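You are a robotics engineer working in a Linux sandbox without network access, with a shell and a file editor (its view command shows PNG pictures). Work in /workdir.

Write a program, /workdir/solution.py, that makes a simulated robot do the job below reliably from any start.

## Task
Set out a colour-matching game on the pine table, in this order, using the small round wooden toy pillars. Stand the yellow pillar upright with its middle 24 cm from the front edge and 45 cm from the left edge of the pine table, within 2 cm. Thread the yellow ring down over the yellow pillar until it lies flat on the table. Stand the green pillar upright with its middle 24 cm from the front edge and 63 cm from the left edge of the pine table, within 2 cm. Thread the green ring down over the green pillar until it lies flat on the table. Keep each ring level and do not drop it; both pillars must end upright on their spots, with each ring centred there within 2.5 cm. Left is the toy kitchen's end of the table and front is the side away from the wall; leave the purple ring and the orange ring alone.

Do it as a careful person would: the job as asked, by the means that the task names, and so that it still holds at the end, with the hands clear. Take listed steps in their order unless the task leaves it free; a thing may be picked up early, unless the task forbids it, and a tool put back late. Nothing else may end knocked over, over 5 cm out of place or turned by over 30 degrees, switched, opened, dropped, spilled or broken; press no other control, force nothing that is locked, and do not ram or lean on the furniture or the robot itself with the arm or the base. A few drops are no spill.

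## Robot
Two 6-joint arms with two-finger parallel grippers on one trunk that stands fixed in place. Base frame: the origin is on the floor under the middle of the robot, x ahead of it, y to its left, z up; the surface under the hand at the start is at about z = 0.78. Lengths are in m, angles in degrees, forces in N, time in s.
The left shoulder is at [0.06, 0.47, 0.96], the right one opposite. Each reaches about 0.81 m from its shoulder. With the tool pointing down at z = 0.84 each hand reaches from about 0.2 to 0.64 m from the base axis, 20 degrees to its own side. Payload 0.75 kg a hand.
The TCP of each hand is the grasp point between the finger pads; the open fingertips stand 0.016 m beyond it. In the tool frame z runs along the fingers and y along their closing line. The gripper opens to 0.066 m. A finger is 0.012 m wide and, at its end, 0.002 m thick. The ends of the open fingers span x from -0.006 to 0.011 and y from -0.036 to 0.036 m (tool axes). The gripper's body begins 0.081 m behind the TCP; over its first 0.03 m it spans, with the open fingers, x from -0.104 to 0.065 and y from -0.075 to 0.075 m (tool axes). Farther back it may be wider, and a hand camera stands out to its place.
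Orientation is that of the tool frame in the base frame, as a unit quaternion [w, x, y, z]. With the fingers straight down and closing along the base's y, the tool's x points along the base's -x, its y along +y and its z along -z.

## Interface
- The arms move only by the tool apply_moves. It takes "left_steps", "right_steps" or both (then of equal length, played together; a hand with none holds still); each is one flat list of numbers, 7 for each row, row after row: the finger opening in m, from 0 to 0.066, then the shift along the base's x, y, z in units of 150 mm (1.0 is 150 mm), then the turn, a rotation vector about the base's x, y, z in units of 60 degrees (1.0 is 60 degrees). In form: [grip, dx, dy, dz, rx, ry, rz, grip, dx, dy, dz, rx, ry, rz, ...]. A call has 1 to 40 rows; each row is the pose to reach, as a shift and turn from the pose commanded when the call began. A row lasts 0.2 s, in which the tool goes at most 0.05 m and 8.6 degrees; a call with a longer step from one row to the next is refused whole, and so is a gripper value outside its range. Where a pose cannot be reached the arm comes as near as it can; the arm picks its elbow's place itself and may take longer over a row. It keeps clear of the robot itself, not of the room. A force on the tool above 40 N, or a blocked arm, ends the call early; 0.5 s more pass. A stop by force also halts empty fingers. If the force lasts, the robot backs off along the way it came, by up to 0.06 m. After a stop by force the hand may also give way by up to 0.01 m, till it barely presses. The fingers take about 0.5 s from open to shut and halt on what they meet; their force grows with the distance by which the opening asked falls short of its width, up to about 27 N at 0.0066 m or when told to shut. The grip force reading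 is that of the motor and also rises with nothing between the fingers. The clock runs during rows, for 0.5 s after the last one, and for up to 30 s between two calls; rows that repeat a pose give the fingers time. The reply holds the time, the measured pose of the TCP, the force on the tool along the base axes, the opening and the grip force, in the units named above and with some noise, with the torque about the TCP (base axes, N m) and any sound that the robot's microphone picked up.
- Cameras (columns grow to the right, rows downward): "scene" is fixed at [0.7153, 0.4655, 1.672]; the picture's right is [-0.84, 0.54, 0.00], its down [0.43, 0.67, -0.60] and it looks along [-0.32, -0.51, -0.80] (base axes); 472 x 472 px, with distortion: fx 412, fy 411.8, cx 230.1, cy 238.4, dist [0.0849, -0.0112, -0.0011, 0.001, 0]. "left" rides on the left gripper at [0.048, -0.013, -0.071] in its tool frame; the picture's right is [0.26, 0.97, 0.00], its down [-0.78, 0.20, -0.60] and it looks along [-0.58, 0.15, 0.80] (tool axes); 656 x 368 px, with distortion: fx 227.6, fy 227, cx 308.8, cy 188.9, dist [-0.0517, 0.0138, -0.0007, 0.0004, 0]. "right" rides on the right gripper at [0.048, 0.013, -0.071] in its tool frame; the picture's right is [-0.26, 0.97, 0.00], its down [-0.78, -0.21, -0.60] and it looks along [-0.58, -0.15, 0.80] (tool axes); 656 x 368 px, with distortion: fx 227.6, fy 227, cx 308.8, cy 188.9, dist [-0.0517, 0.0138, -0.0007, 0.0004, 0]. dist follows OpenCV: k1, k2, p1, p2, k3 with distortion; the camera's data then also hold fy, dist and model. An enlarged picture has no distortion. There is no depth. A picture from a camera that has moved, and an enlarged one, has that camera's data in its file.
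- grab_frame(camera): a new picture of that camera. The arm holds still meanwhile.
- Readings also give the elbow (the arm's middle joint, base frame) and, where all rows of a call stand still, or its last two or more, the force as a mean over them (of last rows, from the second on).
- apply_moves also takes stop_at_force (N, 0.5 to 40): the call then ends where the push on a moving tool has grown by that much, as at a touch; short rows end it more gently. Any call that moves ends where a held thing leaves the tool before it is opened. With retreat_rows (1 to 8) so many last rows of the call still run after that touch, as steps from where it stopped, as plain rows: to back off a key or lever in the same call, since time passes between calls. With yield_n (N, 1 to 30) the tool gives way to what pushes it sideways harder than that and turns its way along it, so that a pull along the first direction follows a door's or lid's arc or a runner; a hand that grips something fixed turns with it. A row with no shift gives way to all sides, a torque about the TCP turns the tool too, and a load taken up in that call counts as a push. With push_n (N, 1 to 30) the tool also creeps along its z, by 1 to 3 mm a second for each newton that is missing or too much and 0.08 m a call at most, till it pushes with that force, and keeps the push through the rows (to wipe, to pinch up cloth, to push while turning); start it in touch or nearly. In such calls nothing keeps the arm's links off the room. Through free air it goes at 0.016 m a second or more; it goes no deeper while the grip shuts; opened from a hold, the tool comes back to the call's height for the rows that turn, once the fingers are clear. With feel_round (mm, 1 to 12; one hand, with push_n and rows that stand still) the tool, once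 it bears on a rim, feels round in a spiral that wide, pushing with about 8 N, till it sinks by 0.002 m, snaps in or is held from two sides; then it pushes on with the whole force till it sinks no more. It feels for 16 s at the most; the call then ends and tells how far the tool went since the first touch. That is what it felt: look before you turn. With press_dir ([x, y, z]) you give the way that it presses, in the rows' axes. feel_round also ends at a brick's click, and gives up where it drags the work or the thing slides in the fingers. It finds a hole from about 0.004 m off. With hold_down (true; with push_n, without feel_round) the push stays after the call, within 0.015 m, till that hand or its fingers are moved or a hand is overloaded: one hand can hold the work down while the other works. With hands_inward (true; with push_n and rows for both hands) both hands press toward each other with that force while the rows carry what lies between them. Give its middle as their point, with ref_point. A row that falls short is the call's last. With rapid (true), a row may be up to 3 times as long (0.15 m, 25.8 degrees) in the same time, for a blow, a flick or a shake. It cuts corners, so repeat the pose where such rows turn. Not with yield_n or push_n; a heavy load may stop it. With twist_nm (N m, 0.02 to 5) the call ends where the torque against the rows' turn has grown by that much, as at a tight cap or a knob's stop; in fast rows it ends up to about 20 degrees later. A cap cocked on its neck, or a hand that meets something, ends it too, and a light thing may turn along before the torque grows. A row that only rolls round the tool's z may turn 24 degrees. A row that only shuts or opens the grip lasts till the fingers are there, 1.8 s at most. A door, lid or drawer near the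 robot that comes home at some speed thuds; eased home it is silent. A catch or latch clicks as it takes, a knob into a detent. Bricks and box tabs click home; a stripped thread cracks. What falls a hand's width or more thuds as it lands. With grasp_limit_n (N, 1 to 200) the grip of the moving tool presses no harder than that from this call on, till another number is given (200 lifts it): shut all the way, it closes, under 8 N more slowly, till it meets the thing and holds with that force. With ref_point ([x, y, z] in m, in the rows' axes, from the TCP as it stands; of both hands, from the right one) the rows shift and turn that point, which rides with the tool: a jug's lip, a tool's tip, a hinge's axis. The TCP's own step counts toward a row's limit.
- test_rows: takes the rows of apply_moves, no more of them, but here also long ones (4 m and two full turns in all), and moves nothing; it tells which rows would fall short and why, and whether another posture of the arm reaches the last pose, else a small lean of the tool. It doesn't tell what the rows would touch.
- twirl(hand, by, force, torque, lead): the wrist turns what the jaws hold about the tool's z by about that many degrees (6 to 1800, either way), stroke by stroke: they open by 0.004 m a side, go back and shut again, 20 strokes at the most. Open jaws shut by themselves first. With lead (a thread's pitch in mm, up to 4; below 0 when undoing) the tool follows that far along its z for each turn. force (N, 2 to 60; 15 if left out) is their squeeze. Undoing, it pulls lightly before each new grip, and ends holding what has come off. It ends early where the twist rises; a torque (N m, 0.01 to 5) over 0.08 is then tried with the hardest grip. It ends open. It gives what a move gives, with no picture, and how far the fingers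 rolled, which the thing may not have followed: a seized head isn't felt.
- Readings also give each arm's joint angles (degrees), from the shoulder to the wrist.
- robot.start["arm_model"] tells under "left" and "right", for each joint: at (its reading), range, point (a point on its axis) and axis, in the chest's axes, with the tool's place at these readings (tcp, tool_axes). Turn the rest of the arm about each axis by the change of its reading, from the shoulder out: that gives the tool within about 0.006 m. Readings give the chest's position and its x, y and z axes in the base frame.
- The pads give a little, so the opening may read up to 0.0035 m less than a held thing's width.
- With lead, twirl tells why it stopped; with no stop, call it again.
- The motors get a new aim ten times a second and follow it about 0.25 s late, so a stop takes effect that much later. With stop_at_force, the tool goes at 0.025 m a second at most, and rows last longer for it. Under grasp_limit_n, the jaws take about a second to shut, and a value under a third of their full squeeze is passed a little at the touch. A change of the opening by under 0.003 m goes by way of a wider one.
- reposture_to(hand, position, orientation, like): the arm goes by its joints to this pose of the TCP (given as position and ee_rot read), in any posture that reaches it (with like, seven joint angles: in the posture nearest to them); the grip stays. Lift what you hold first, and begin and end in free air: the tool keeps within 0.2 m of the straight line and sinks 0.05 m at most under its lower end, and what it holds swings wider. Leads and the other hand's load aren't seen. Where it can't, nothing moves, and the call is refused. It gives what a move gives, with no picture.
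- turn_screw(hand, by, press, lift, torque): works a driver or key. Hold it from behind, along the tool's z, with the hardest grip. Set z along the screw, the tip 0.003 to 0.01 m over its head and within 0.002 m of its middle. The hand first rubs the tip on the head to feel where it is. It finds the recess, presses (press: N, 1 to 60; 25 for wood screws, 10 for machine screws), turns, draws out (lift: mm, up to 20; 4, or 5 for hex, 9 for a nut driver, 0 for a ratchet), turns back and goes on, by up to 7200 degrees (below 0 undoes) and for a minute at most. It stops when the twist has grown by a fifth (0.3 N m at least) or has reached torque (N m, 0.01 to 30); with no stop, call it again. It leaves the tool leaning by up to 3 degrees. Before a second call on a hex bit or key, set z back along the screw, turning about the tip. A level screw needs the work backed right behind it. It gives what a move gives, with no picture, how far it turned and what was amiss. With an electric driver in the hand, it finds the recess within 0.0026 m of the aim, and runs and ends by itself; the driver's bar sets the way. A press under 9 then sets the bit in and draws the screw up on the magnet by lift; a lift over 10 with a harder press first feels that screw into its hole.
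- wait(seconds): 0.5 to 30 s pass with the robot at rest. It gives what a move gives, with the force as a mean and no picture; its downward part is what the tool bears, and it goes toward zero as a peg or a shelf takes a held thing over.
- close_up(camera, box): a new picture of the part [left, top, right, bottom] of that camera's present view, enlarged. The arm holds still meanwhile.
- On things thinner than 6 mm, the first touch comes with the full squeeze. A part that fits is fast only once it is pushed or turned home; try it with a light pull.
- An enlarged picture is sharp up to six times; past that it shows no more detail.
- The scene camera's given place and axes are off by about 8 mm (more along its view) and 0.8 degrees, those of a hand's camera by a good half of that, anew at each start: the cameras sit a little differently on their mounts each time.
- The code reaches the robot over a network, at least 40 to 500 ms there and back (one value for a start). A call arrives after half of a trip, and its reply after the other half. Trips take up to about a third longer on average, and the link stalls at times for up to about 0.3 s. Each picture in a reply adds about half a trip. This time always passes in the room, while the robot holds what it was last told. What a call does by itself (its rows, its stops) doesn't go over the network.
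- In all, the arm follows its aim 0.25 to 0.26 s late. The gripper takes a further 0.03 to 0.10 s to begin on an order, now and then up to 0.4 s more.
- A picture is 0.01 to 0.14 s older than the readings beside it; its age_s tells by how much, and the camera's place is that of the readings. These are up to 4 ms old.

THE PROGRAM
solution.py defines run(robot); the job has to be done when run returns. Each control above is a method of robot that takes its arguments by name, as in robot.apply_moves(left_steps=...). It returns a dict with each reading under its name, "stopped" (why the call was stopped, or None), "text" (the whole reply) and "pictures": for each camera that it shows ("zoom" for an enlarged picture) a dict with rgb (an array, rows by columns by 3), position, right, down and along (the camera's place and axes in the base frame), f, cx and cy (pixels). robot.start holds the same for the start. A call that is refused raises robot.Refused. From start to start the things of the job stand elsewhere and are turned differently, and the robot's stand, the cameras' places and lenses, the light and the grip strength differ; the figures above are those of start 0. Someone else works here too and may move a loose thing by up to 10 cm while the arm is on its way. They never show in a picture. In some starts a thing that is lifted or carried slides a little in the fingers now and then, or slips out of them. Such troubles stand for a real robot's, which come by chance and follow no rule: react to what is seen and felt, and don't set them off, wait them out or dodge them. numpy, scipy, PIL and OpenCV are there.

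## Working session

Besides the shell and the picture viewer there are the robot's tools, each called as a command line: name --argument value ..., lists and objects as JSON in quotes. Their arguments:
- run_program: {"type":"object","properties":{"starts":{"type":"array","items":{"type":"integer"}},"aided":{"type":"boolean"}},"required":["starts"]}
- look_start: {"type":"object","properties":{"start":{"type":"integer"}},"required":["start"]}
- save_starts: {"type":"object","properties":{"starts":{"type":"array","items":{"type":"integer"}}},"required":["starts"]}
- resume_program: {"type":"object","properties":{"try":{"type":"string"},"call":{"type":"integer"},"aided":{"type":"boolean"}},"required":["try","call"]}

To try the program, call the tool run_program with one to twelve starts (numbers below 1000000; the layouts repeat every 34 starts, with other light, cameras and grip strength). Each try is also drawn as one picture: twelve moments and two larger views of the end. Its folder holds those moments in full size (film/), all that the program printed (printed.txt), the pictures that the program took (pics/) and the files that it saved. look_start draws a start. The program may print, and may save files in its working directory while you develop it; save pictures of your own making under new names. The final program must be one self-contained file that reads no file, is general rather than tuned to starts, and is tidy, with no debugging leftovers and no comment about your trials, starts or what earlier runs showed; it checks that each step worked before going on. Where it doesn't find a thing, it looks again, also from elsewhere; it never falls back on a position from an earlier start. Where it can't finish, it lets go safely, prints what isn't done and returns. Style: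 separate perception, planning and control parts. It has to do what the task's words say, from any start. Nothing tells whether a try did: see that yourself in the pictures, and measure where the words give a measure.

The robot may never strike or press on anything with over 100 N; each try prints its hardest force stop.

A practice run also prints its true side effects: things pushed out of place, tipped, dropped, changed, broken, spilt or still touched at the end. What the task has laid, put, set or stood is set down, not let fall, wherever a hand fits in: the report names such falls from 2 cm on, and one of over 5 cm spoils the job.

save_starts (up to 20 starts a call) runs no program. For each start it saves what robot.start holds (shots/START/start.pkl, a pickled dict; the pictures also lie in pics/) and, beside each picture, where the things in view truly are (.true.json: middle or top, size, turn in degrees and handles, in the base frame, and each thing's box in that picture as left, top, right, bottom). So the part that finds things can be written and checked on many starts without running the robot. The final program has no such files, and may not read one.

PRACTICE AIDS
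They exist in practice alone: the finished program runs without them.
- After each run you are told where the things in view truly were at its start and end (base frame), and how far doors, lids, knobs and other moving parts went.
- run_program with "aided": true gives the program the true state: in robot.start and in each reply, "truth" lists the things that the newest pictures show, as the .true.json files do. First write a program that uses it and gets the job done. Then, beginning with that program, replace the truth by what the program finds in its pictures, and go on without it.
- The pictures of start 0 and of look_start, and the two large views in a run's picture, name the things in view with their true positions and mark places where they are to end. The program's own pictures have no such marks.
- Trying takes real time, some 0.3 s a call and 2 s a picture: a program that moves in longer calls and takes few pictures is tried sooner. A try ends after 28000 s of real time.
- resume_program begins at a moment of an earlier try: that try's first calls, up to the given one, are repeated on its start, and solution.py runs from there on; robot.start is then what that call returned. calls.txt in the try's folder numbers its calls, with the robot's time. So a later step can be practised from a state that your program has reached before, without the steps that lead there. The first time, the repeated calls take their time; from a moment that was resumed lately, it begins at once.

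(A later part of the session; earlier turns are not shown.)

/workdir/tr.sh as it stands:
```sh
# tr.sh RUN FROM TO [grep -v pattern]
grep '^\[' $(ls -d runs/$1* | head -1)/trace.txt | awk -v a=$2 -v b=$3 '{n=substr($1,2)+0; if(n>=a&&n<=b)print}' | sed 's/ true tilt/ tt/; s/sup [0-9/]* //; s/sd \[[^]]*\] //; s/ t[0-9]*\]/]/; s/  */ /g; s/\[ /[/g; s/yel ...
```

run_program --starts '[12,1,3,6,8,11,15,17,20]' --aided true

```text
start 12: the program ran to its end; ended at 161 s after 122 calls; force stops 0; side effects: none; picture: runs/034_start12/film.png
truly, at the start (base frame, m): toy pillar middle [0.268, 0.12, 0.81], turned -90.0 degrees; pine table top [0.47, -0.245, 0.78], turned -90.0 degrees; stacking ring middle [0.341, 0.126, 0.793], turned -177.0 degrees; toy pillar middle [0.273, 0.031, 0.81], turned -104.0 degrees; stacking ring middle [0.369, -0.208, 0.793], turned 29.0 degrees; letter block X middle [0.368, -0.35, 0.799], turned -90.0 degrees; letter block V middle [0.437, -0.333, 0.799], turned -90.0 degrees; board book middle [0.528, -0.3, 0.788], turned -90.0 degrees; letter block W middle [0.268, -0.43, 0.799], turned -90.0 degrees; letter block Y middle [0.388, -0.43, 0.799], turned -90.0 degrees
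truly, at the end (base frame, m): toy pillar middle [0.469, 0.117, 0.81], turned -117.0 degrees; pine table top [0.47, -0.245, 0.78], turned -90.0 degrees; stacking ring middle [0.47, 0.117, 0.793], turned -173.0 degrees; toy pillar middle [0.273, 0.031, 0.81], turned -104.0 degrees; stacking ring middle [0.369, -0.208, 0.793], turned 29.0 degrees; letter block W middle [0.268, -0.43, 0.799], turned -90.0 degrees; letter block X middle [0.368, -0.35, 0.799], turned -90.0 degrees; letter block Y middle [0.388, -0.43, 0.799], turned -90.0 degrees; letter block V middle [0.437, -0.333, 0.799], turned -90.0 degrees; board book middle [0.308, -0.56, 0.788], turned -84.0 degrees; letter block A middle [0.779, 0.014, 0.803], turned -87.0 degrees; board book middle [0.528, -0.3, 0.788], turned -90.0 degrees; letter block E middle [0.779, -0.047, 0.803], turned -95.0 degrees; toy van middle [0.741, 0.341, 0.802], turned -110.0 degrees; letter block B middle [0.837, 0.013, 0.803], turned -87.0 degrees; letter block I middle [0.779, -0.105, 0.803], turned -92.0 degrees
Setback: the left arm cannot reach.
Setback: the left arm cannot reach.
Setback: the left arm cannot reach.
Setback: the left arm cannot reach.
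Not done: the green pillar is not seen upright on its spot.
Not done: the green ring is not seen lying round its pillar.
dips [17] calls 123 time 161.0 cpu 17

start 1: the program ran to its end; ended at 252 s after 171 calls; force stops 1, the hardest at 40 N; side effects: none; picture: runs/034_start1/film.png
truly, at the start (base frame, m): toy pillar middle [0.278, 0.057, 0.81], turned 170.0 degrees; pine table top [0.47, -0.245, 0.78], turned -90.0 degrees; stacking ring middle [0.305, 0.22, 0.793], turned -160.0 degrees; toy pillar middle [0.266, 0.007, 0.81], turned 92.0 degrees; stacking ring middle [0.381, -0.191, 0.793], turned -79.0 degrees; letter block X middle [0.373, -0.35, 0.799], turned -90.0 degrees; letter block V middle [0.442, -0.333, 0.799], turned -90.0 degrees; board book middle [0.533, -0.3, 0.788], turned -90.0 degrees; letter block Y middle [0.393, -0.43, 0.799], turned -90.0 degrees; letter block W middle [0.273, -0.43, 0.799], turned -90.0 degrees; toy van middle [0.741, 0.341, 0.802], turned -110.0 degrees
truly, at the end (base frame, m): toy pillar middle [0.478, 0.111, 0.81], turned -113.0 degrees; pine table top [0.47, -0.245, 0.78], turned -90.0 degrees; stacking ring middle [0.478, 0.111, 0.793], turned -142.0 degrees; toy pillar middle [0.483, -0.065, 0.81], turned 82.0 degrees; stacking ring middle [0.483, -0.064, 0.793], turned -86.0 degrees; letter block W middle [0.273, -0.43, 0.799], turned -90.0 degrees; letter block X middle [0.373, -0.35, 0.799], turned -90.0 degrees; letter block Y middle [0.393, -0.43, 0.799], turned -90.0 degrees; letter block V middle [0.442, -0.333, 0.799], turned -90.0 degrees; board book middle [0.313, -0.56, 0.788], turned -84.0 degrees; board book middle [0.533, -0.3, 0.788], turned -90.0 degrees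; wax crayon middle [0.6, -0.52, 0.786], turned -87.0 degrees; wax crayon middle [0.59, -0.55, 0.786], turned -92.0 degrees; wax crayon middle [0.58, -0.58, 0.786], turned -83.0 degrees; wax crayon middle [0.57, -0.61, 0.786], turned -87.0 degrees; wax crayon middle [0.56, -0.64, 0.786], turned -87.0 degrees
dips [4, 5] calls 172 time 251.4 cpu 22

start 3: the program ran to its end; ended at 283 s after 161 calls; force stops 0; side effects: none; picture: runs/034_start3/film.png
truly, at the start (base frame, m): toy pillar middle [0.369, 0.138, 0.81], turned -95.0 degrees; pine table top [0.47, -0.245, 0.78], turned -90.0 degrees; stacking ring middle [0.346, 0.283, 0.793], turned -12.0 degrees; toy pillar middle [0.38, 0.025, 0.81], turned 3.0 degrees; stacking ring middle [0.367, -0.155, 0.793], turned -129.0 degrees; letter block X middle [0.46, -0.35, 0.799], turned -90.0 degrees; letter block V middle [0.53, -0.333, 0.799], turned -90.0 degrees; letter block W middle [0.36, -0.43, 0.799], turned -90.0 degrees; board book middle [0.62, -0.3, 0.788], turned -90.0 degrees; letter block Y middle [0.48, -0.43, 0.799], turned -90.0 degrees
truly, at the end (base frame, m): toy pillar middle [0.481, 0.111, 0.81], turned -109.0 degrees; pine table top [0.47, -0.245, 0.78], turned -90.0 degrees; stacking ring middle [0.481, 0.111, 0.793], turned -67.0 degrees; toy pillar middle [0.481, -0.064, 0.81], turned -11.0 degrees; stacking ring middle [0.481, -0.064, 0.793], turned -135.0 degrees; letter block W middle [0.36, -0.43, 0.799], turned -90.0 degrees; letter block X middle [0.46, -0.35, 0.799], turned -90.0 degrees; letter block Y middle [0.48, -0.43, 0.799], turned -90.0 degrees; board book middle [0.4, -0.56, 0.788], turned -84.0 degrees; letter block V middle [0.53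, -0.333, 0.799], turned -90.0 degrees; wax crayon middle [0.6, -0.52, 0.786], turned -87.0 degrees; wax crayon middle [0.59, -0.55, 0.786], turned -92.0 degrees; board book middle [0.62, -0.3, 0.788], turned -90.0 degrees; wax crayon middle [0.58, -0.58, 0.786], turned -83.0 degrees; wax crayon middle [0.57, -0.61, 0.786], turned -87.0 degrees; wax crayon middle [0.56, -0.64, 0.786], turned -87.0 degrees
dips [4, 3] calls 162 time 282.7 cpu 22

start 6: the program ran to its end; ended at 441 s after 290 calls; force stops 0; side effects: none; picture: runs/034_start6/film.png
truly, at the start (base frame, m): toy pillar middle [0.255, 0.153, 0.81], turned 150.0 degrees; pine table top [0.42, -0.195, 0.78], turned -90.0 degrees; stacking ring middle [0.346, 0.335, 0.793], turned -101.0 degrees; toy pillar middle [0.25, 0.049, 0.81], turned 143.0 degrees; stacking ring middle [0.368, -0.112, 0.793], turned 6.0 degrees; letter block V middle [0.408, -0.283, 0.799], turned -90.0 degrees; board book middle [0.499, -0.25, 0.788], turned -90.0 degrees; letter block X middle [0.339, -0.3, 0.799], turned -90.0 degrees; letter block Y middle [0.359, -0.38, 0.799], turned -90.0 degrees; letter block E middle [0.729, 0.003, 0.803], turned -95.0 degrees; letter block I middle [0.729, -0.056, 0.803], turned -92.0 degrees; letter block A middle [0.729, 0.064, 0.803], turned -87.0 degrees; letter block M middle [0.729, -0.109, 0.803], turned -90.0 degrees; letter block W middle [0.239, -0.38, 0.799], turned -90.0 degrees
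truly, at the end (base frame, m): toy pillar middle [0.435, 0.161, 0.81], turned 122.0 degrees; pine table top [0.42, -0.195, 0.78], turned -90.0 degrees; stacking ring middle [0.436, 0.16, 0.793], turned -135.0 degrees; toy pillar middle [0.432, -0.013, 0.81], turned 102.0 degrees; stacking ring middle [0.433, -0.012, 0.793], turned 1.0 degrees; letter block W middle [0.239, -0.38, 0.799], turned -90.0 degrees; letter block Y middle [0.359, -0.38, 0.799], turned -90.0 degrees; letter block X middle [0.339, -0.3, 0.799], turned -90.0 degrees; board book middle [0.279, -0.51, 0.788], turned -84.0 degrees; letter block V middle [0.408, -0.283, 0.799], turned -90.0 degrees; board book middle [0.499, -0.25, 0.788], turned -90.0 degrees; wax crayon middle [0.54, -0.5, 0.786], turned -92.0 degrees; wax crayon middle [0.55, -0.47, 0.786], turned -87.0 degrees; wax crayon middle [0.53, -0.53, 0.786], turned -83.0 degrees; wax crayon middle [0.52, -0.56, 0.786], turned -87.0 degrees; wax crayon middle [0.51, -0.59, 0.786], turned -87.0 degrees
Setback: the fingers have no good hold on the yellow ring.
Setback: the green pillar is not seen on its spot.
Setback: the green pillar is not seen on its spot.
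dips [5, 5, 11] calls 291 time 440.9 cpu 64

start 8: the program ran to its end; ended at 277 s after 181 calls; force stops 0; side effects: none; picture: runs/034_start8/film.png
truly, at the start (base frame, m): toy pillar middle [0.38, 0.145, 0.81], turned 56.0 degrees; pine table top [0.47, -0.195, 0.78], turned -90.0 degrees; stacking ring middle [0.513, 0.287, 0.793], turned 19.0 degrees; toy pillar middle [0.38, 0.051, 0.81], turned -8.0 degrees; stacking ring middle [0.361, -0.185, 0.793], turned 41.0 degrees; letter block X middle [0.476, -0.3, 0.799], turned -90.0 degrees; letter block W middle [0.376, -0.38, 0.799], turned -90.0 degrees; letter block V middle [0.546, -0.283, 0.799], turned -90.0 degrees; letter block Y middle [0.496, -0.38, 0.799], turned -90.0 degrees
truly, at the end (base frame, m): toy pillar middle [0.483, 0.164, 0.81], turned 55.0 degrees; pine table top [0.47, -0.195, 0.78], turned -90.0 degrees; stacking ring middle [0.483, 0.164, 0.793], turned -6.0 degrees; toy pillar middle [0.485, -0.012, 0.81], turned -21.0 degrees; stacking ring middle [0.486, -0.012, 0.793], turned 41.0 degrees; letter block W middle [0.376, -0.38, 0.799], turned -90.0 degrees; board book middle [0.416, -0.51, 0.788], turned -84.0 degrees; letter block Y middle [0.496, -0.38, 0.799], turned -90.0 degrees; letter block X middle [0.476, -0.3, 0.799], turned -90.0 degrees; letter block V middle [0.546, -0.283, 0.799], turned -90.0 degrees; wax crayon middle [0.59, -0.5, 0.786], turned -92.0 degrees; wax crayon middle [0.6, -0.47, 0.786], turned -87.0 degrees; wax crayon middle [0.58, -0.53, 0.786], turned -83.0 degrees; wax crayon middle [0.57, -0.56, 0.786], turned -87.0 degrees; wax crayon middle [0.56, -0.59, 0.786], turned -87.0 degrees; board book middle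 [0.636, -0.25, 0.788], turned -90.0 degrees
dips [7, 6] calls 182 time 276.5 cpu 25

start 11: the program ran to its end; ended at 195 s after 151 calls; force stops 0; side effects: none; picture: runs/034_start11/film.png
truly, at the start (base frame, m): toy pillar middle [0.364, 0.106, 0.81], turned 127.0 degrees; pine table top [0.47, -0.245, 0.78], turned -90.0 degrees; stacking ring middle [0.336, 0.247, 0.793], turned 158.0 degrees; toy pillar middle [0.372, 0.016, 0.81], turned 150.0 degrees; stacking ring middle [0.331, -0.213, 0.793], turned 76.0 degrees; letter block X middle [0.457, -0.35, 0.799], turned -90.0 degrees; letter block V middle [0.527, -0.333, 0.799], turned -90.0 degrees; letter block W middle [0.357, -0.43, 0.799], turned -90.0 degrees; board book middle [0.617, -0.3, 0.788], turned -90.0 degrees; letter block Y middle [0.477, -0.43, 0.799], turned -90.0 degrees
truly, at the end (base frame, m): toy pillar middle [0.482, 0.113, 0.81], turned 127.0 degrees; pine table top [0.47, -0.245, 0.78], turned -90.0 degrees; stacking ring middle [0.482, 0.113, 0.793], turned 161.0 degrees; toy pillar middle [0.485, -0.059, 0.81], turned 134.0 degrees; stacking ring middle [0.485, -0.059, 0.793], turned 76.0 degrees; letter block W middle [0.357, -0.43, 0.799], turned -90.0 degrees; letter block X middle [0.457, -0.35, 0.799], turned -90.0 degrees; letter block Y middle [0.477, -0.43, 0.799], turned -90.0 degrees; board book middle [0.397, -0.56, 0.788], turned -84.0 degrees; letter block V middle [0.527, -0.333, 0.799], turned -90.0 degrees; wax crayon middle [0.6, -0.52, 0.786], turned -87.0 degrees; wax crayon middle [0.59, -0.55, 0.786], turned -92.0 degrees; board book middle [0.617, -0.3, 0.788], turned -90.0 degrees; wax crayon middle [0.58,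 -0.58, 0.786], turned -83.0 degrees; wax crayon middle [0.57, -0.61, 0.786], turned -87.0 degrees; wax crayon middle [0.56, -0.64, 0.786], turned -87.0 degrees
dips [3, 3] calls 152 time 195.0 cpu 21

start 15: the program ran to its end; ended at 301 s after 201 calls; force stops 0; side effects: none; picture: runs/034_start15/film.png
truly, at the start (base frame, m): toy pillar middle [0.282, 0.076, 0.81], turned 83.0 degrees; pine table top [0.47, -0.245, 0.78], turned -90.0 degrees; stacking ring middle [0.367, 0.322, 0.793], turned -38.0 degrees; toy pillar middle [0.3, -0.002, 0.81], turned 90.0 degrees; stacking ring middle [0.372, -0.212, 0.793], turned -180.0 degrees; letter block X middle [0.38, -0.35, 0.799], turned -90.0 degrees; letter block V middle [0.45, -0.333, 0.799], turned -90.0 degrees; letter block W middle [0.28, -0.43, 0.799], turned -90.0 degrees; board book middle [0.54, -0.3, 0.788], turned -90.0 degrees; letter block Y middle [0.4, -0.43, 0.799], turned -90.0 degrees
truly, at the end (base frame, m): toy pillar middle [0.481, 0.114, 0.81], turned 81.0 degrees; pine table top [0.47, -0.245, 0.78], turned -90.0 degrees; stacking ring middle [0.481, 0.114, 0.793], turned -45.0 degrees; toy pillar middle [0.482, -0.067, 0.81], turned 75.0 degrees; stacking ring middle [0.482, -0.068, 0.793], turned 176.0 degrees; letter block W middle [0.28, -0.43, 0.799], turned -90.0 degrees; letter block X middle [0.38, -0.35, 0.799], turned -90.0 degrees; letter block Y middle [0.4, -0.43, 0.799], turned -90.0 degrees; letter block V middle [0.45, -0.333, 0.799], turned -90.0 degrees; board book middle [0.32, -0.56, 0.788], turned -84.0 degrees; board book middle [0.54, -0.3, 0.788], turned -90.0 degrees; wax crayon middle [0.6, -0.52, 0.786], turned -87.0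 degrees; wax crayon middle [0.59, -0.55, 0.786], turned -92.0 degrees; wax crayon middle [0.58, -0.58, 0.786], turned -83.0 degrees; wax crayon middle [0.57, -0.61, 0.786], turned -87.0 degrees; wax crayon middle [0.56, -0.64, 0.786], turned -87.0 degrees
dips [2, 10] calls 202 time 301.1 cpu 28

start 17: the program ran to its end; ended at 830 s after 448 calls; force stops 2, the hardest at 40 N; side effects: none; picture: runs/034_start17/film.png
truly, at the start (base frame, m): toy pillar middle [0.354, 0.093, 0.81], turned 33.0 degrees; pine table top [0.47, -0.245, 0.78], turned -90.0 degrees; stacking ring middle [0.394, 0.375, 0.793], turned -40.0 degrees; toy pillar middle [0.357, -0.007, 0.81], turned -47.0 degrees; stacking ring middle [0.385, -0.204, 0.793], turned 132.0 degrees; letter block X middle [0.46, -0.35, 0.799], turned -90.0 degrees; letter block V middle [0.529, -0.333, 0.799], turned -90.0 degrees; letter block W middle [0.36, -0.43, 0.799], turned -90.0 degrees; board book middle [0.62, -0.3, 0.788], turned -90.0 degrees; letter block Y middle [0.48, -0.43, 0.799], turned -90.0 degrees
truly, at the end (base frame, m): toy pillar middle [0.483, 0.108, 0.81], turned 31.0 degrees; pine table top [0.47, -0.245, 0.78], turned -90.0 degrees; stacking ring middle [0.483, 0.107, 0.793], turned -71.0 degrees; toy pillar middle [0.491, -0.063, 0.81], turned -64.0 degrees; stacking ring middle [0.491, -0.063, 0.793], turned 180.0 degrees; letter block W middle [0.36, -0.43, 0.799], turned -90.0 degrees; letter block X middle [0.46, -0.35, 0.799], turned -90.0 degrees; letter block Y middle [0.48, -0.43, 0.799], turned -90.0 degrees; board book middle [0.4, -0.56, 0.788], turned -84.0 degrees; letter block V middle [0.529, -0.333, 0.799], turned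 -90.0 degrees; wax crayon middle [0.6, -0.52, 0.786], turned -87.0 degrees; wax crayon middle [0.59, -0.55, 0.786], turned -92.0 degrees; board book middle [0.62, -0.3, 0.788], turned -90.0 degrees; wax crayon middle [0.58, -0.58, 0.786], turned -83.0 degrees; wax crayon middle [0.57, -0.61, 0.786], turned -87.0 degrees; wax crayon middle [0.56, -0.64, 0.786], turned -87.0 degrees
Setback: the green ring is not seen in the hand.
Setback: the green pillar is not seen on its spot.
Setback: the green ring is not seen in the hand.
dips [3, 5, 4] calls 449 time 829.3 cpu 101

start 20: the program ran to its end; ended at 293 s after 199 calls; force stops 0; side effects: none; picture: runs/034_start20/film.png
truly, at the start (base frame, m): toy pillar middle [0.297, 0.083, 0.81], turned -12.0 degrees; pine table top [0.47, -0.245, 0.78], turned -90.0 degrees; stacking ring middle [0.362, 0.375, 0.793], turned 152.0 degrees; toy pillar middle [0.294, -0.01, 0.81], turned 170.0 degrees; stacking ring middle [0.337, -0.137, 0.793], turned -77.0 degrees; letter block X middle [0.391, -0.35, 0.799], turned -90.0 degrees; letter block V middle [0.46, -0.333, 0.799], turned -90.0 degrees; board book middle [0.551, -0.3, 0.788], turned -90.0 degrees; letter block W middle [0.291, -0.43, 0.799], turned -90.0 degrees; letter block Y middle [0.411, -0.43, 0.799], turned -90.0 degrees
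truly, at the end (base frame, m): toy pillar middle [0.479, 0.109, 0.81], turned 18.0 degrees; pine table top [0.47, -0.245, 0.78], turned -90.0 degrees; stacking ring middle [0.479, 0.109, 0.793], turned 148.0 degrees; toy pillar middle [0.483, -0.062, 0.81], turned 158.0 degrees; stacking ring middle [0.483, -0.062, 0.793], turned -78.0 degrees; letter block W middle [0.291, -0.43, 0.799], turned -90.0 degrees; letter block X middle [0.391, -0.35, 0.799], turned -90.0 degrees; letter block Y middle [0.411, -0.43, 0.799], turned -90.0 degrees; letter block V middle [0.46, -0.333, 0.799], turned -90.0 degrees; board book middle [0.331, -0.56, 0.788], turned -84.0 degrees; board book middle [0.551, -0.3, 0.788], turned -90.0 degrees; wax crayon middle [0.6, -0.52, 0.786], turned -87.0 degrees; wax crayon middle [0.59, -0.55, 0.786], turned -92.0 degrees; wax crayon middle [0.58, -0.58, 0.786], turned -83.0 degrees; wax crayon middle [0.57, -0.61, 0.786], turned -87.0 degrees; wax crayon middle [0.56, -0.64, 0.786], turned -87.0 degrees
Setback: the green ring is not where it was.
dips [3, 6] calls 200 time 293.1 cpu 42
```

```bash
cd /workdir && grep -n "==\|SETBACK" runs/034_start12/trace.txt | cut -c1-80 | head -40; sh tr.sh 034_start12 92 106 | head -40
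```

```text
1:[2 t2] == survey
47:[17 t17] == take yellow pillar
63:[29 t36] == carry
66:[31 t42] == lower
77:[38 t52] == release
83:[42 t58] == take yellow ring
101:[56 t78] == carry
103:[57 t81] == start_onto yellow pillar
199:[109 t147] SETBACK the left arm cannot reach
200:[109 t147] == let_go
201:[110 t148] == lower
205:[112 t151] SETBACK the left arm cannot reach
206:[112 t151] SETBACK the left arm cannot reach
207:[112 t151] SETBACK the left arm cannot reach
208:[112 t151] SETBACK the left arm cannot reach
209:[112 t151] == release
212:[113 t152] SETBACK the left arm cannot reach
213:[113 t152] SETBACK the left arm cannot reach
214:[115 t154] == survey
215:[115 t154] SETBACK the left arm cannot reach
216:[115 t154] == let_go
217:[116 t155] SETBACK the left arm cannot reach
218:[118 t157] == survey
219:[118 t157] SETBACK the left arm cannot reach
220:[118 t157] == let_go
221:[119 t158] SETBACK the left arm cannot reach
222:[121 t160] == survey
223:[121 t160] SETBACK the left arm cannot reach
224:[121 t160] == let_go
225:[122 t161] SETBACK the left arm cannot reach
226:[122 t161] SETBACK the left arm cannot reach
[92] move l [481.6 116.8 850. ] e [1.3 -0.1 2.6] r 0.3 w 63.4 F [-17 15 -2]
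[93] see yring [491.4 107.6 859.9] ax [-0.4 -0. ] hue 1.00 sh 0.87 d [-0. 0. 0.1] err [8. -3. -0.] tt 0
[93] see ypillar [490.4 107.7 810.1] ax [-0. 0.1] hue 0.61 sh 1.00 d [-0.2 0.1 0.1] err [8. -3. 0.] tt 0
[93] LOAD yring [491.5 107.6 860. ] ax [-0.4 -0. ] miss [1. 0. 7.] seen True
[94] move l [481.6 116.8 842.4] e [-1.9 1.8 -1.1] r 0.2 w 61.8 F [-8 6 2]
[95] see yring [490.5 107.6 850.1] ax [-8.3 7.9] hue 0.98 sh 0.92 d [2.2 -2.2 1.1] err [10. -2. 0.] tt 12
[95] LOAD yring [490.5 107.6 850.1] ax [-8.3 7.9]
[96] move l [478.4 120. 852.1] e [-0.5 -0. 0.1] r 0.1 w 61.6 F [-22 19 -3]
[97] see yring [489.7 107.7 857.7] ax [-0.2 0.3] hue 1.00 sh 0.90 d [0.1 -0.1 -0. ] err [9. -3. -1.] tt 0
[97] see ypillar [490.1 107.6 810.2] ax [0.3 0.3] hue 0.00 sh 1.00 d [-0.5 -0. 0.2] err [8. -3. 0.] tt 0
[97] LOAD yring [490. 107.8 857.8] ax [-0.3 0.3] miss [-0.5 0. 4.8] seen True
[98] move l [478.2 120.1 844.7] e [2.2 -1.6 1.5] r 0.7 w 61.6 F [-23 18 -2]
[99] see yring [492. 106.3 851.7] ax [-0.6 0.4] hue 1.00 sh 0.92 d [0. -0. -0.] err [9. -3. -1.] tt 1
[99] LOAD yring [492. 106.3 851.7] ax [-0.6 0.4]
[100] move l [478.2 120.1 852.2] e [-0.1 -0.8 1. ] r 0.5 w 61.6 F [3 -2 -7]
[101] see yring [490. 107.3 858.9] ax [-0.2 0.3] hue 1.00 sh 0.89 d [0. -0. -0.] err [9. -3. -1.] tt 0
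[101] see ypillar [490.4 107.5 809.8] ax [0.5 0.6] hue 0.00 sh 1.00 d [-0.1 -0.1 -0.2] err [8. -2. -0.] tt 0
[101] LOAD yring [490. 107.2 858.9] ax [-0.2 0.3] miss [-0.5 -0.6 5.9] seen True
[102] move l [478.2 120.1 844.7] e [-1.8 1.2 1.1] r 0.1 w 61.6 F [-16 14 5]
[103] see yring [488.8 108.9 851. ] ax [-1. 0.8] hue 1.00 sh 0.89 d [0.3 -0.3 0.1] err [10. -3. -2.] tt 1
[103] LOAD yring [488.8 108.9 851. ] ax [-1. 0.8]
[104] move l [477.8 120.5 841.4] e [0.8 -0.8 2.5] r 0.2 w 61.4 F [-24 19 -3]
[105] see yring [491.3 107.1 848.8] ax [-0.5 0.5] hue 1.00 sh 0.91 d [0.1 -0.1 0. ] err [9. -3. -1.] tt 1
[105] LOAD yring [491.3 107.1 848.8] ax [-0.5 0.5]
[106] move l [478.4 120.3 851.2] e [1. -0.8 1.8] r 0.2 w 61.4 F [-24 20 -3]
```

```bash
cd /workdir && sh tr.sh 034_start12 17 92 | cut -c1-150; sh tr.sh 034_start12 106 125
```

```text
[17] see gring [376. -209.2 793.1] ax [-0.9 0.7] hue 1.00 sh 0.41 d [-0. -1.3 0.1] err [7. -1. 0.] tt 0
[17] edge left [565.8 565.5 387. 566.1] {'front': 2, 'left': 3} spot [488.8 112.4] 
[17] == take ypillar
[18] move l [260.7 124.3 870. ] e [-1. 2.5 0.5] r 0.2 w 54.0 F [-3 9 2] | r [300. -399.6 1000. ] e [-0.5 -1.8 -1.3] r 0.3 w 66.0 F [12 6 6]
[19] see yring [351. 127.7 791.2] ax [1.3 0. ] hue 1.00 sh 0.82 d [1.6 2. -1.8] err [10. 2. -2.] tt 0
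[19] see ypillar [276.9 119.3 811.3] ax [-0.3 0.1] hue 0.79 sh 0.71 d [-0.1 0.3 1.3] err [9. -1. 1.] tt 0
[19] see gpillar [282.3 28.7 807.9] ax [0.1 -0.5] hue 1.00 sh 0.79 d [0.4 -1.2 -2.1] err [9. -2. -2.] tt 0
[20] move l [265.8 122. 855. ] e [0.2 0.2 -0.5] r 0.2 w 54.0 F [-6 11 2]
[21] see ypillar [277.2 119.1 810.9] ax [0.6 -0. ] hue 0.80 sh 0.86 d [-0.2 0.3 0.9] err [9. -1. 1.] tt 0
[22] move l [278.3 118.2 810. ] e [-3. 0.4 -2.1] r 0.4 w 54.0 F [0 -3 6]
[23] move l [278.3 118.2 810. ] e [0.5 -1.4 1.5] r 0.2 w 54.0 F [-1 0 -9]
[24] move l [278.3 118.2 810. ] e [0.6 0.5 -0.1] r 0.1 w 54.0 F [1 -4 5]
[25] see ypillar [278. 118.6 810.1] ax [0.3 -0.1] hue 0.76 sh 0.87 d [-0.3 0.4 0.1] err [10. -1. 0.] tt 0
[26] fingers left 0.029 5.5
[27] fingers left 0.0284 25.7
[28] move l [279.8 119.9 820.2] e [0.2 -0.5 1.2] r 0.3 w 28.4 F [-1 2 -10]
[29] see ypillar [278.8 119.5 824.1] ax [-1.7 0. ] hue 1.00 sh 0.74 d [0.1 1.7 0.6] err [10. -2. 1.] tt 0
[29] LOAD ypillar [278.8 119.5 824.1] ax [-1.7 0. ]
[29] == carry
[30] move l [491.9 110.4 843.5] e [0.3 -0. 0.5] r 0.2 w 28.4 F [-18 12 -2]
[31] move l [491.9 110.4 840.1] e [-0.7 1.3 0.2] r 0.2 w 28.4 F [1 -2 6]
[31] == lower
[32] move l [491.9 110.4 824.2] e [-0.3 1.3 -1.2] r 0.2 w 28.4 F [5 -3 5]
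[33] see ypillar [490.9 111.3 824.9] ax [1.2 -1.6] hue 0.85 sh 0.78 d [0.8 -0.7 -1. ] err [10. -2. -1.] tt 2
[33] LOAD ypillar [490.9 111.3 824.9] ax [1.2 -1.6]
[34] move l [491.1 111. 813.5] e [1.2 -0.1 3.8] r 0.2 w 28.4 F [17 -14 -3]
[35] see ypillar [491.3 111. 819.5] ax [-0.9 0.6] hue 0.66 sh 0.74 d [-0.4 0.2 0.3] err [9. -1. -1.] tt 1
[35] LOAD ypillar [491.3 111. 819.5] ax [-0.9 0.6]
[36] move l [491.5 110.8 813.2] e [0.2 -1.3 -0.2] r 0.2 w 28.4 F [-16 13 0]
[37] see ypillar [490.5 109.8 815. ] ax [-0. 0.2] hue 0.63 sh 0.70 d [-0.1 0.1 0.1] err [9. -1. -1.] tt 1
[37] LOAD ypillar [490.5 109.8 815. ] ax [-0. 0.2]
[38] move l [491.6 110.7 805.1] e [0.8 -1.1 2.1] r 0.4 w 28.4 F [3 -4 8]
[38] == release
[38] put ypillar
[39] fingers left 0.0532 0.0
[40] move l [488.2 114.4 832.3] e [1.9 -2.6 3.9] r 0.6 w 53.2 F [14 -12 -4]
[41] move l [483.9 118.4 870. ] e [2. -1. 2.5] r 0.6 w 53.2 F [15 -13 -4]
[42] see ypillar [492.4 108.8 808.8] ax [-0. -0.4] hue 0.83 sh 0.88 d [0.6 -0.9 -1.2] err [11. -2. -1.] tt 0
[42] == take yring
[43] move l [326.1 148.8 870. ] e [1.1 -2.1 -0.9] r 0.3 w 66.0 F [10 -11 -3] | r [300. -399.6 1000. ] e [-0.7 0.1 -0.8] r 0.3 w 66.0 F [-9 -4 -5]
[44] see yring [350.8 122.7 791.6] ax [0.4 0.2] hue 1.00 sh 0.81 d [-0.6 -0.9 -1.4] err [10. -3. -1.] tt 0
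[44] see ypillar [490.2 108.3 811.5] ax [0. -0.2] hue 0.67 sh 0.78 d [-2.6 0.5 1.5] err [9. -3. 1.] tt 0
[44] see gpillar [284.5 26.9 807.4] ax [0.1 -0.1] hue 0.79 sh 0.65 d [1.6 -2.1 -2.6] err [12. -4. -3.] tt 0
[45] move l [329.8 144.4 821. ] e [-3.1 2.5 -4.2] r 0.9 w 66.0 F [3 -3 6]
[46] move l [329.8 144.4 821. ] e [0.8 -0.5 1.4] r 0.6 w 66.0 F [2 -6 -5]
[47] see yring [350.5 123.2 793.1] ax [0.1 0.1] hue 0.88 sh 0.90 d [-0.3 -0.3 0.1] err [9. -3. 0.] tt 0
[48] move l [332.8 141.4 786. ] e [0.2 -0.3 2.3] r 0.5 w 66.0 F [-2 1 5]
[49] move l [332.8 141.4 786. ] e [-1.2 -0.9 0.2] r 0.2 w 66.0 F [-8 8 3]
[50] move l [332.8 141.4 786. ] e [-0.1 -0.6 -0.5] r 0.3 w 66.0 F [-9 10 1]
[51] see yring [350.7 123.9 793. ] ax [0.1 -0.1] hue 0.62 sh 0.90 d [-0.1 0.5 -0. ] err [10. -2. -0.] tt 0
[52] move l [342.7 130.7 785.9] e [0. 0.5 -0.9] r 0.2 w 66.0 F [-10 12 3]
[53] fingers left 0.0646 4.5
[54] fingers left 0.0636 25.4
[55] move l [343.5 131.7 797.4] e [-0.2 0.2 1.1] r 0.2 w 63.6 F [-1 2 -10]
[56] see yring [351.7 123.1 806. ] ax [-0.1 -0.1] hue 1.00 sh 0.90 d [1.1 -0.6 -0.2] err [10. -3. -0.] tt 0
[56] LOAD yring [351.7 123.1 806. ] ax [-0.1 -0.1]
[56] == carry
[57] move l [409.3 124.6 797.6] e [-0. 0.2 -2. ] r 0.2 w 63.6 F [-13 11 1]
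[57] == start_onto ypillar
[58] move l [409.3 124.8 859.6] e [1.5 -0.4 0.2] r 0.1 w 63.6 F [-1 2 -9]
[59] see yring [418.9 115.5 867.6] ax [-0. 0.1] hue 1.00 sh 0.88 d [0. -0. -0.] err [10. -3. -0.] tt 0
[59] LOAD yring [418.9 115.5 867.6] ax [-0. 0.1]
[60] move l [483.2 115.5 857.7] e [-1. 2.4 -0.4] r 0.1 w 63.6 F [-18 14 -2]
[61] see yring [490.3 109. 864.9] ax [0. 0.] hue 1.00 sh 0.89 d [0. -0. -0.] err [10. -2. -1.] tt 0
[61] see ypillar [491.3 108.3 809.9] ax [-0.7 0.3] hue 0.75 sh 1.00 d [-0.4 1.6 -0.1] err [10. -3. -0.] tt 0
[61] LOAD yring [489.9 108.2 866.1] ax [0. 0.2] miss [-1.5 1.2 13.1] seen True
[62] move l [482.8 115.8 849.7] e [-0.7 -1.3 -1. ] r 0.1 w 63.6 F [-16 14 0]
[63] see yring [490.6 105.8 856.5] ax [0.1 -0.1] hue 1.00 sh 0.88 d [0. -0. -0.] err [10. -3. -0.] tt 0
[63] see ypillar [491. 107.4 810.5] ax [-0.3 0.3] hue 0.50 sh 1.00 d [-0.4 0.4 0.5] err [10. -4. 1.] tt 0
[63] LOAD yring [490.5 105.7 856.6] ax [0. -0.1] miss [-0.8 -1.3 3.6] seen True
[64] move l [482.7 116. 849.7] e [-0.8 -1.5 1.3] r 0.1 w 63.6 F [19 -17 -1]
[65] see yring [490.2 105.9 858.5] ax [-0. -0.1] hue 1.00 sh 0.90 d [0. 0. 0.] err [9. -3. -1.] tt 0
[65] see ypillar [490.8 107.3 810.6] ax [-0.5 0.4] hue 0.63 sh 1.00 d [-0.5 0.2 0.6] err [10. -4. 1.] tt 0
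[65] LOAD yring [490.2 105.9 858.6] ax [-0. -0.1] miss [-1. -1.2 5.6] seen True
[66] move l [482.6 116. 849.7] e [-2.5 -0.6 -3.3] r 0.9 w 63.6 F [-3 3 3]
[67] see yring [488.3 106.6 853.8] ax [0.7 -0.4] hue 1.00 sh 0.91 d [0. -0. -0.] err [9. -3. -0.] tt 1
[67] see ypillar [490.5 107.5 811.5] ax [-0.9 0.5] hue 0.33 sh 1.00 d [-0.8 0.3 1.5] err [9. -4. 1.] tt 0
[67] LOAD yring [488.2 106.7 853.7] ax [0.7 -0.4] miss [-3.1 -0.4 0.7] seen True
[68] move l [482.5 116.1 849.7] e [-1.5 1.6 0. ] r 0.3 w 63.6 F [14 -13 -4]
[69] see yring [489.5 108.8 857.4] ax [0.3 -0. ] hue 1.00 sh 0.87 d [0. 0. -0.] err [9. -3. -1.] tt 0
[69] see ypillar [490.8 107.5 810.4] ax [-0.3 0.2] hue 0.43 sh 1.00 d [-0.4 0.3 0.4] err [10. -4. 0.] tt 0
[69] LOAD yring [489.5 108.8 857.4] ax [0.3 -0. ] miss [-1.7 1.6 4.4] seen True
[70] move l [482.5 116.1 849.7] e [0.5 -2.5 2.9] r 0.4 w 63.6 F [-17 14 -2]
[71] see yring [491.3 104.9 859.9] ax [-0.4 0.3] hue 1.00 sh 0.86 d [0. -0. -0.] err [9. -3. -0.] tt 0
[71] see ypillar [490.6 107.6 811.2] ax [-0.9 0.4] hue 0.75 sh 1.00 d [-0.6 0.4 1.2] err [10. -3. 1.] tt 0
[71] LOAD yring [491.1 105. 860. ] ax [-0.3 0.3] miss [0.2 -2.3 7. ] seen True
[72] move l [482.4 116.2 842.2] e [0.3 0.2 2.8] r 0.4 w 63.6 F [-9 7 5]
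[73] see yring [490.8 107.5 852.8] ax [-0.4 0.2] hue 1.00 sh 0.87 d [-0. 0. 0.] err [9. -4. -0.] tt 0
[73] LOAD yring [490.8 107.5 852.8] ax [-0.4 0.2]
[74] move l [482.2 116.3 849.9] e [-0. 0.8 -2.2] r 0.2 w 63.6 F [-7 5 -6]
[75] see yring [490.5 108.4 855. ] ax [0.1 -0.1] hue 1.00 sh 0.91 d [-0. -0. -0.] err [10. -4. 0.] tt 0
[75] see ypillar [490.7 107.4 811. ] ax [-0.6 0.4] hue 0.50 sh 1.00 d [-0.3 0.2 1. ] err [9. -3. 1.] tt 0
[75] LOAD yring [490.4 108.5 854.9] ax [0.1 -0.1] miss [-0.6 1.2 1.9] seen True
[76] move l [482.2 116.3 849.9] e [0.1 -0.5 0. ] r 0.1 w 63.6 F [-8 8 -6]
[77] see yring [491. 106.9 857.5] ax [-0.1 -0. ] hue 1.00 sh 0.90 d [0. 0. 0.] err [9. -3. -0.] tt 0
[77] see ypillar [491. 107.4 810.4] ax [-0.2 0.2] hue 0.50 sh 1.00 d [-0. 0.1 0.4] err [9. -3. 0.] tt 0
[77] LOAD yring [490.9 106.9 857.5] ax [-0.1 -0.1] miss [-0.1 -0.4 4.5] seen True
[78] move l [482.2 116.3 842.3] e [0.7 0. 2.5] r 0.4 w 63.6 F [5 -4 8]
[79] see yring [491. 107.6 852.6] ax [-0.2 0.6] hue 1.00 sh 0.90 d [0. -0. 0.] err [9. -2. -0.] tt 1
[79] LOAD yring [491. 107.6 852.6] ax [-0.2 0.6]
[80] move l [482.2 116.4 849.8] e [-1.1 0.8 -2.9] r 0.3 w 63.6 F [-13 13 -3]
[81] see yring [489.5 108.3 854.3] ax [-0.3 0.2] hue 0.99 sh 0.88 d [0.1 -0.1 0.1] err [9. -3. -1.] tt 0
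[81] see ypillar [490.2 107.9 810.7] ax [-0.5 0.3] hue 0.50 sh 1.00 d [-0.8 0.6 0.7] err [8. -3. 1.] tt 0
[81] LOAD yring [489.6 108.1 854.5] ax [-0.3 0.3] miss [-1.2 0.7 1.5] seen True
[82] move l [482. 116.5 849.9] e [0.3 -1.4 2.5] r 0.4 w 63.6 F [-18 14 -3]
[83] see yring [491.1 106.2 860.2] ax [-0.2 0.5] hue 1.00 sh 0.89 d [-0. -0. -0.] err [9. -3. 0.] tt 0
[83] see ypillar [490.7 107.6 811.2] ax [-0.6 0.3] hue 0.67 sh 1.00 d [-0.3 0.3 1.2] err [9. -3. 1.] tt 0
[83] LOAD yring [490.9 106.3 860.1] ax [-0.1 0.5] miss [-0. -1.2 7.1] seen True
[84] move l [482. 116.6 849.9] e [-0.6 -0.2 1. ] r 0.3 w 63.4 F [0 0 4]
[85] see yring [489.6 107.4 858.4] ax [0.1 0.2] hue 1.00 sh 0.90 d [0. -0. -0.] err [9. -3. -1.] tt 0
[85] see ypillar [490.3 107.7 810.6] ax [-0.3 0.2] hue 0.50 sh 1.00 d [-0.6 0.3 0.6] err [8. -3. 1.] tt 0
[85] LOAD yring [489.7 107.3 858.4] ax [0.1 0.3] miss [-1.1 -0.2 5.4] seen True
[86] move l [481.9 116.6 842.4] e [0.2 -0.1 2.7] r 0.4 w 63.4 F [4 -3 9]
[87] see yring [490.6 107.8 852.7] ax [-0.3 0.4] hue 1.00 sh 0.89 d [0. -0. -0.] err [9. -3. -0.] tt 0
[87] LOAD yring [490.6 107.8 852.7] ax [-0.3 0.4]
[88] move l [481.8 116.7 850. ] e [-0.9 -0.4 -4.2] r 0.1 w 63.4 F [-14 14 -3]
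[89] see yring [489.4 107.4 853.2] ax [0. 0.] hue 1.00 sh 0.88 d [0. 0. 0.1] err [9. -3. -1.] tt 0
[89] see ypillar [489.6 108. 811.6] ax [-1.1 0.6] hue 0.29 sh 1.00 d [-1.2 0.6 1.6] err [8. -3. 2.] tt 0
[89] LOAD yring [489.4 107.5 853.3] ax [0. 0.] miss [-1.3 -0.1 0.3] seen True
[90] move l [481.7 116.7 849.9] e [-0.2 -0.2 3.8] r 0.3 w 63.4 F [-3 0 -9]
[91] see yring [490. 107.6 861.6] ax [-0.2 0.3] hue 1.00 sh 0.91 d [-0. -0. -0.] err [9. -3. -0.] tt 0
[91] see ypillar [490.3 107.7 810.8] ax [-0.5 0.4] hue 0.86 sh 1.00 d [-0.3 0.2 0.8] err [8. -3. 1.] tt 0
[91] LOAD yring [489.9 107.7 861.5] ax [-0.2 0.3] miss [-0.7 0.1 8.5] seen True
[92] move l [481.6 116.8 850. ] e [1.3 -0.1 2.6] r 0.3 w 63.4 F [-17 15 -2]
[106] move l [478.4 120.3 851.2] e [1. -0.8 1.8] r 0.2 w 61.4 F [-24 20 -3]
[107] see yring [491.9 106.8 858.2] ax [-0.2 0.1] hue 1.00 sh 0.91 d [0. -0. 0.] err [9. -3. -2.] tt 0
[107] see ypillar [490.7 107.2 809.5] ax [0.5 0.7] hue 0.00 sh 1.00 d [0.2 -0.4 -0.5] err [9. -3. -0.] tt 0
[107] LOAD yring [491.8 106.8 858.2] ax [-0.2 0.1] miss [1.3 -0.8 5.2] seen True
[108] move l [478.4 120.3 843.7] e [-0.5 0.7 -0.1] r 0.2 w 60.8 F [10 -9 7]
[109] see yring [491.8 106.6 849.2] ax [-5.4 5.5] hue 1.00 sh 0.88 d [1.5 -1.4 0.7] err [9. -3. -2.] tt 8
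[109] LOAD yring [491.8 106.6 849.2] ax [-5.4 5.5]
[109] SETBACK the left arm cannot reach
[109] == let_go
[110] == lower
[111] move l [477.5 121.4 830. ] e [2.8 -1.6 3.8] r 1.2 w 60.8 F [5 -2 3]
[112] see yring [494.4 105.6 835.9] ax [-1.8 1.6] hue 0.99 sh 0.86 d [0.4 -0.3 0. ] err [9. -3. -2.] tt 2
[112] LOAD yring [494.4 105.6 835.9] ax [-1.8 1.6]
[112] SETBACK the left arm cannot reach
[112] SETBACK the left arm cannot reach
[112] SETBACK the left arm cannot reach
[112] SETBACK the left arm cannot reach
[112] == release
[112] put yring
[113] fingers left 0.066 0.1
[113] SETBACK the left arm cannot reach
[113] SETBACK the left arm cannot reach
[115] == survey
[115] SETBACK the left arm cannot reach
[115] == let_go
[116] SETBACK the left arm cannot reach
[118] == survey
[118] SETBACK the left arm cannot reach
[118] == let_go
[119] SETBACK the left arm cannot reach
[121] == survey
[121] SETBACK the left arm cannot reach
[121] == let_go
[122] SETBACK the left arm cannot reach
[122] SETBACK the left arm cannot reach
```

```bash
cd /workdir && cat > q6.py <<'EOF'
import sys,ov,numpy as np
log,fits=ov.get(sys.argv[1])
print(np.array(log[0][2]['arm_model']['left']['range']).T)
for i in range(int(sys.argv[2]),min(len(log),int(sys.argv[3])+1)):
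    r=log[i][2]
    if 'left_joint angles' in r: print(i,log[i][0],np.array(r['left_joint angles']),np.array(r['right_joint angles']) if len(sys.argv)>4 else '')
EOF
python3 q6.py 034_start12 55 116 | awk 'NR<4 || NR%1==0' | cut -c1-110
```

```text
[[-175. -104.    0.    2. -175. -105. -175.]
 [ 175.   70.    0.  178.  175.  126.  175.]]
55 apply_moves [ 50.3  25.6   0.  103.7  -0.4  46.1   4.3] 
57 apply_moves [44.5 33.4  0.  90.   0.7 52.  -2.3] 
58 apply_moves [44.4 27.6  0.  86.3  0.8 61.4 -2.6] 
60 apply_moves [39.4 39.   0.  66.7  1.3 69.7 -7.6] 
62 apply_moves [39.7 40.2  0.  66.4  1.1 68.9 -7.4] 
64 apply_moves [39.7 39.9  0.  66.5  1.1 69.  -7.4] 
66 apply_moves [39.6 40.4  0.  66.5  1.4 69.3 -7.5] 
68 apply_moves [39.4 39.7  0.  67.2  1.5 68.8 -7.8] 
70 apply_moves [39.6 39.8  0.  66.5  1.2 68.7 -7.5] 
72 apply_moves [39.5 39.9  0.  67.8  1.1 67.2 -7.6] 
74 apply_moves [39.4 39.9  0.  67.2  1.2 68.3 -7.7] 
76 apply_moves [39.5 39.9  0.  66.8  1.2 68.6 -7.7] 
78 apply_moves [39.3 39.9  0.  67.8  1.6 67.2 -8. ] 
80 apply_moves [39.4 40.   0.  67.2  1.3 68.4 -7.7] 
82 apply_moves [39.5 40.1  0.  66.   1.5 69.6 -7.7] 
84 apply_moves [39.4 40.1  0.  66.2  1.5 69.7 -7.7] 
86 apply_moves [39.4 40.3  0.  66.9  1.4 68.4 -7.7] 
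88 apply_moves [39.5 40.5  0.  66.3  1.2 69.3 -7.5] 
90 apply_moves [39.5 39.8  0.  66.1  1.2 69.9 -7.5] 
92 apply_moves [39.5 40.2  0.  65.6  1.  70.  -7.5] 
94 apply_moves [39.5 40.2  0.  67.9  1.2 67.9 -7.7] 
96 apply_moves [39.7 49.9  0.  47.6  0.5 90.  -7.1] 
98 apply_moves [39.7 50.5  0.  47.6  0.5 89.  -7.1] 
100 apply_moves [39.7 49.8  0.  47.4  0.7 90.  -7.1] 
102 apply_moves [39.7 49.8  0.  48.9  0.6 89.  -7.2] 
104 apply_moves [39.7 52.1  0.  45.   0.6 91.7 -7.2] 
106 apply_moves [39.7 52.6  0.  42.3  0.6 94.3 -7.2] 
108 apply_moves [39.6 52.5  0.  44.4  0.8 92.5 -7.4] 
110 wait [39.6 52.5  0.  44.4  0.7 92.5 -7.4] 
111 apply_moves [ 39.8  67.2   0.   18.1   0.  110.6  -7.3] 
113 apply_moves [ 39.8  67.6   0.   17.8   0.  111.2  -7.3] 
114 reposture_to [ 39.8  67.8   0.   15.9   0.1 112.3  -7.3] 
115 reposture_to [ 39.8  68.1   0.   15.3   0.1 112.6  -7.3] 
116 wait [ 39.8  68.1   0.   15.2   0.1 112.6  -7.3] 
```

```bash
cd /workdir && for r in 034_start6 034_start17; do grep "==\|SETBACK" runs/$r/trace.txt | sed 's/ t[0-9]*\]/]/' | cut -c1-60 | tr '\n' ';'; echo; done
```

```text
[2] == survey;[17] == take yellow pillar;[31] == carry;[33] == lower;[37] == release;[41] == take yellow ring;[51] SETBACK the fingers have no good hold on the yellow rin;[51] == let_go;[52] == lower;[53] == release;[59] == survey;[65] == take yellow ring;[77] == carry;[78] == start_onto yellow pillar;[96] == lower;[103] == release;[108] == take green pillar;[118] == carry;[120] == lower;[123] == release;[127] == take green ring;[144] == carry;[145] == start_onto green pillar;[163] SETBACK the green pillar is not seen on its spot;[163] == let_go;[166] == lower;[179] == release;[185] == survey;[198] == take green ring;[216] == carry;[217] == start_onto green pillar;[259] SETBACK the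 green pillar is not seen on its spot;[259] == let_go;[262] == lower;[278] == release;[284] == survey;
[2] == survey;[17] == take yellow pillar;[27] == carry;[29] == lower;[32] == release;[36] == take yellow ring;[47] == carry;[48] == start_onto yellow pillar;[62] == lower;[69] == release;[74] == take green pillar;[84] == carry;[86] == lower;[89] == release;[93] == stage green ring green pillar;[93] == take green ring;[103] == carry;[105] == lower;[112] == release;[116] == take green ring;[135] SETBACK the green ring is not seen in the hand;[135] == let_go;[136] == lower;[142] SETBACK the green ring does not come down;[144] == lower;[160] == release;[166] == survey;[170] == take green ring;[188] == carry;[189] == start_onto green pillar;[207] SETBACK the green pillar is not seen on its spot;[207] == let_go;[210] == lower;[229] == release;[235] == survey;[238] == take green ring;[256] SETBACK the green ring is not seen in the hand;[256] == let_go;[257] == lower;[266] SETBACK the green ring does not come down;[268] == lower;[286] SETBACK a move was cut short (stopped in row 7 (left h;[289] SETBACK the green ring does not come down;[291] == lower;[306] SETBACK a move was cut short (stopped in row 6 (left h;[315] SETBACK the green ring does not come down;[317] == lower;[335] SETBACK the green ring does not come down;[335] == release;[341] == survey;[352] == move_aside green ring;[352] == take green ring;[363] == carry;[365] == lower;[374] == release;[378] == take green ring;[396] == carry;[397] == start_onto green pillar;[418] == lower;[428] == release;[437] == survey;
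```

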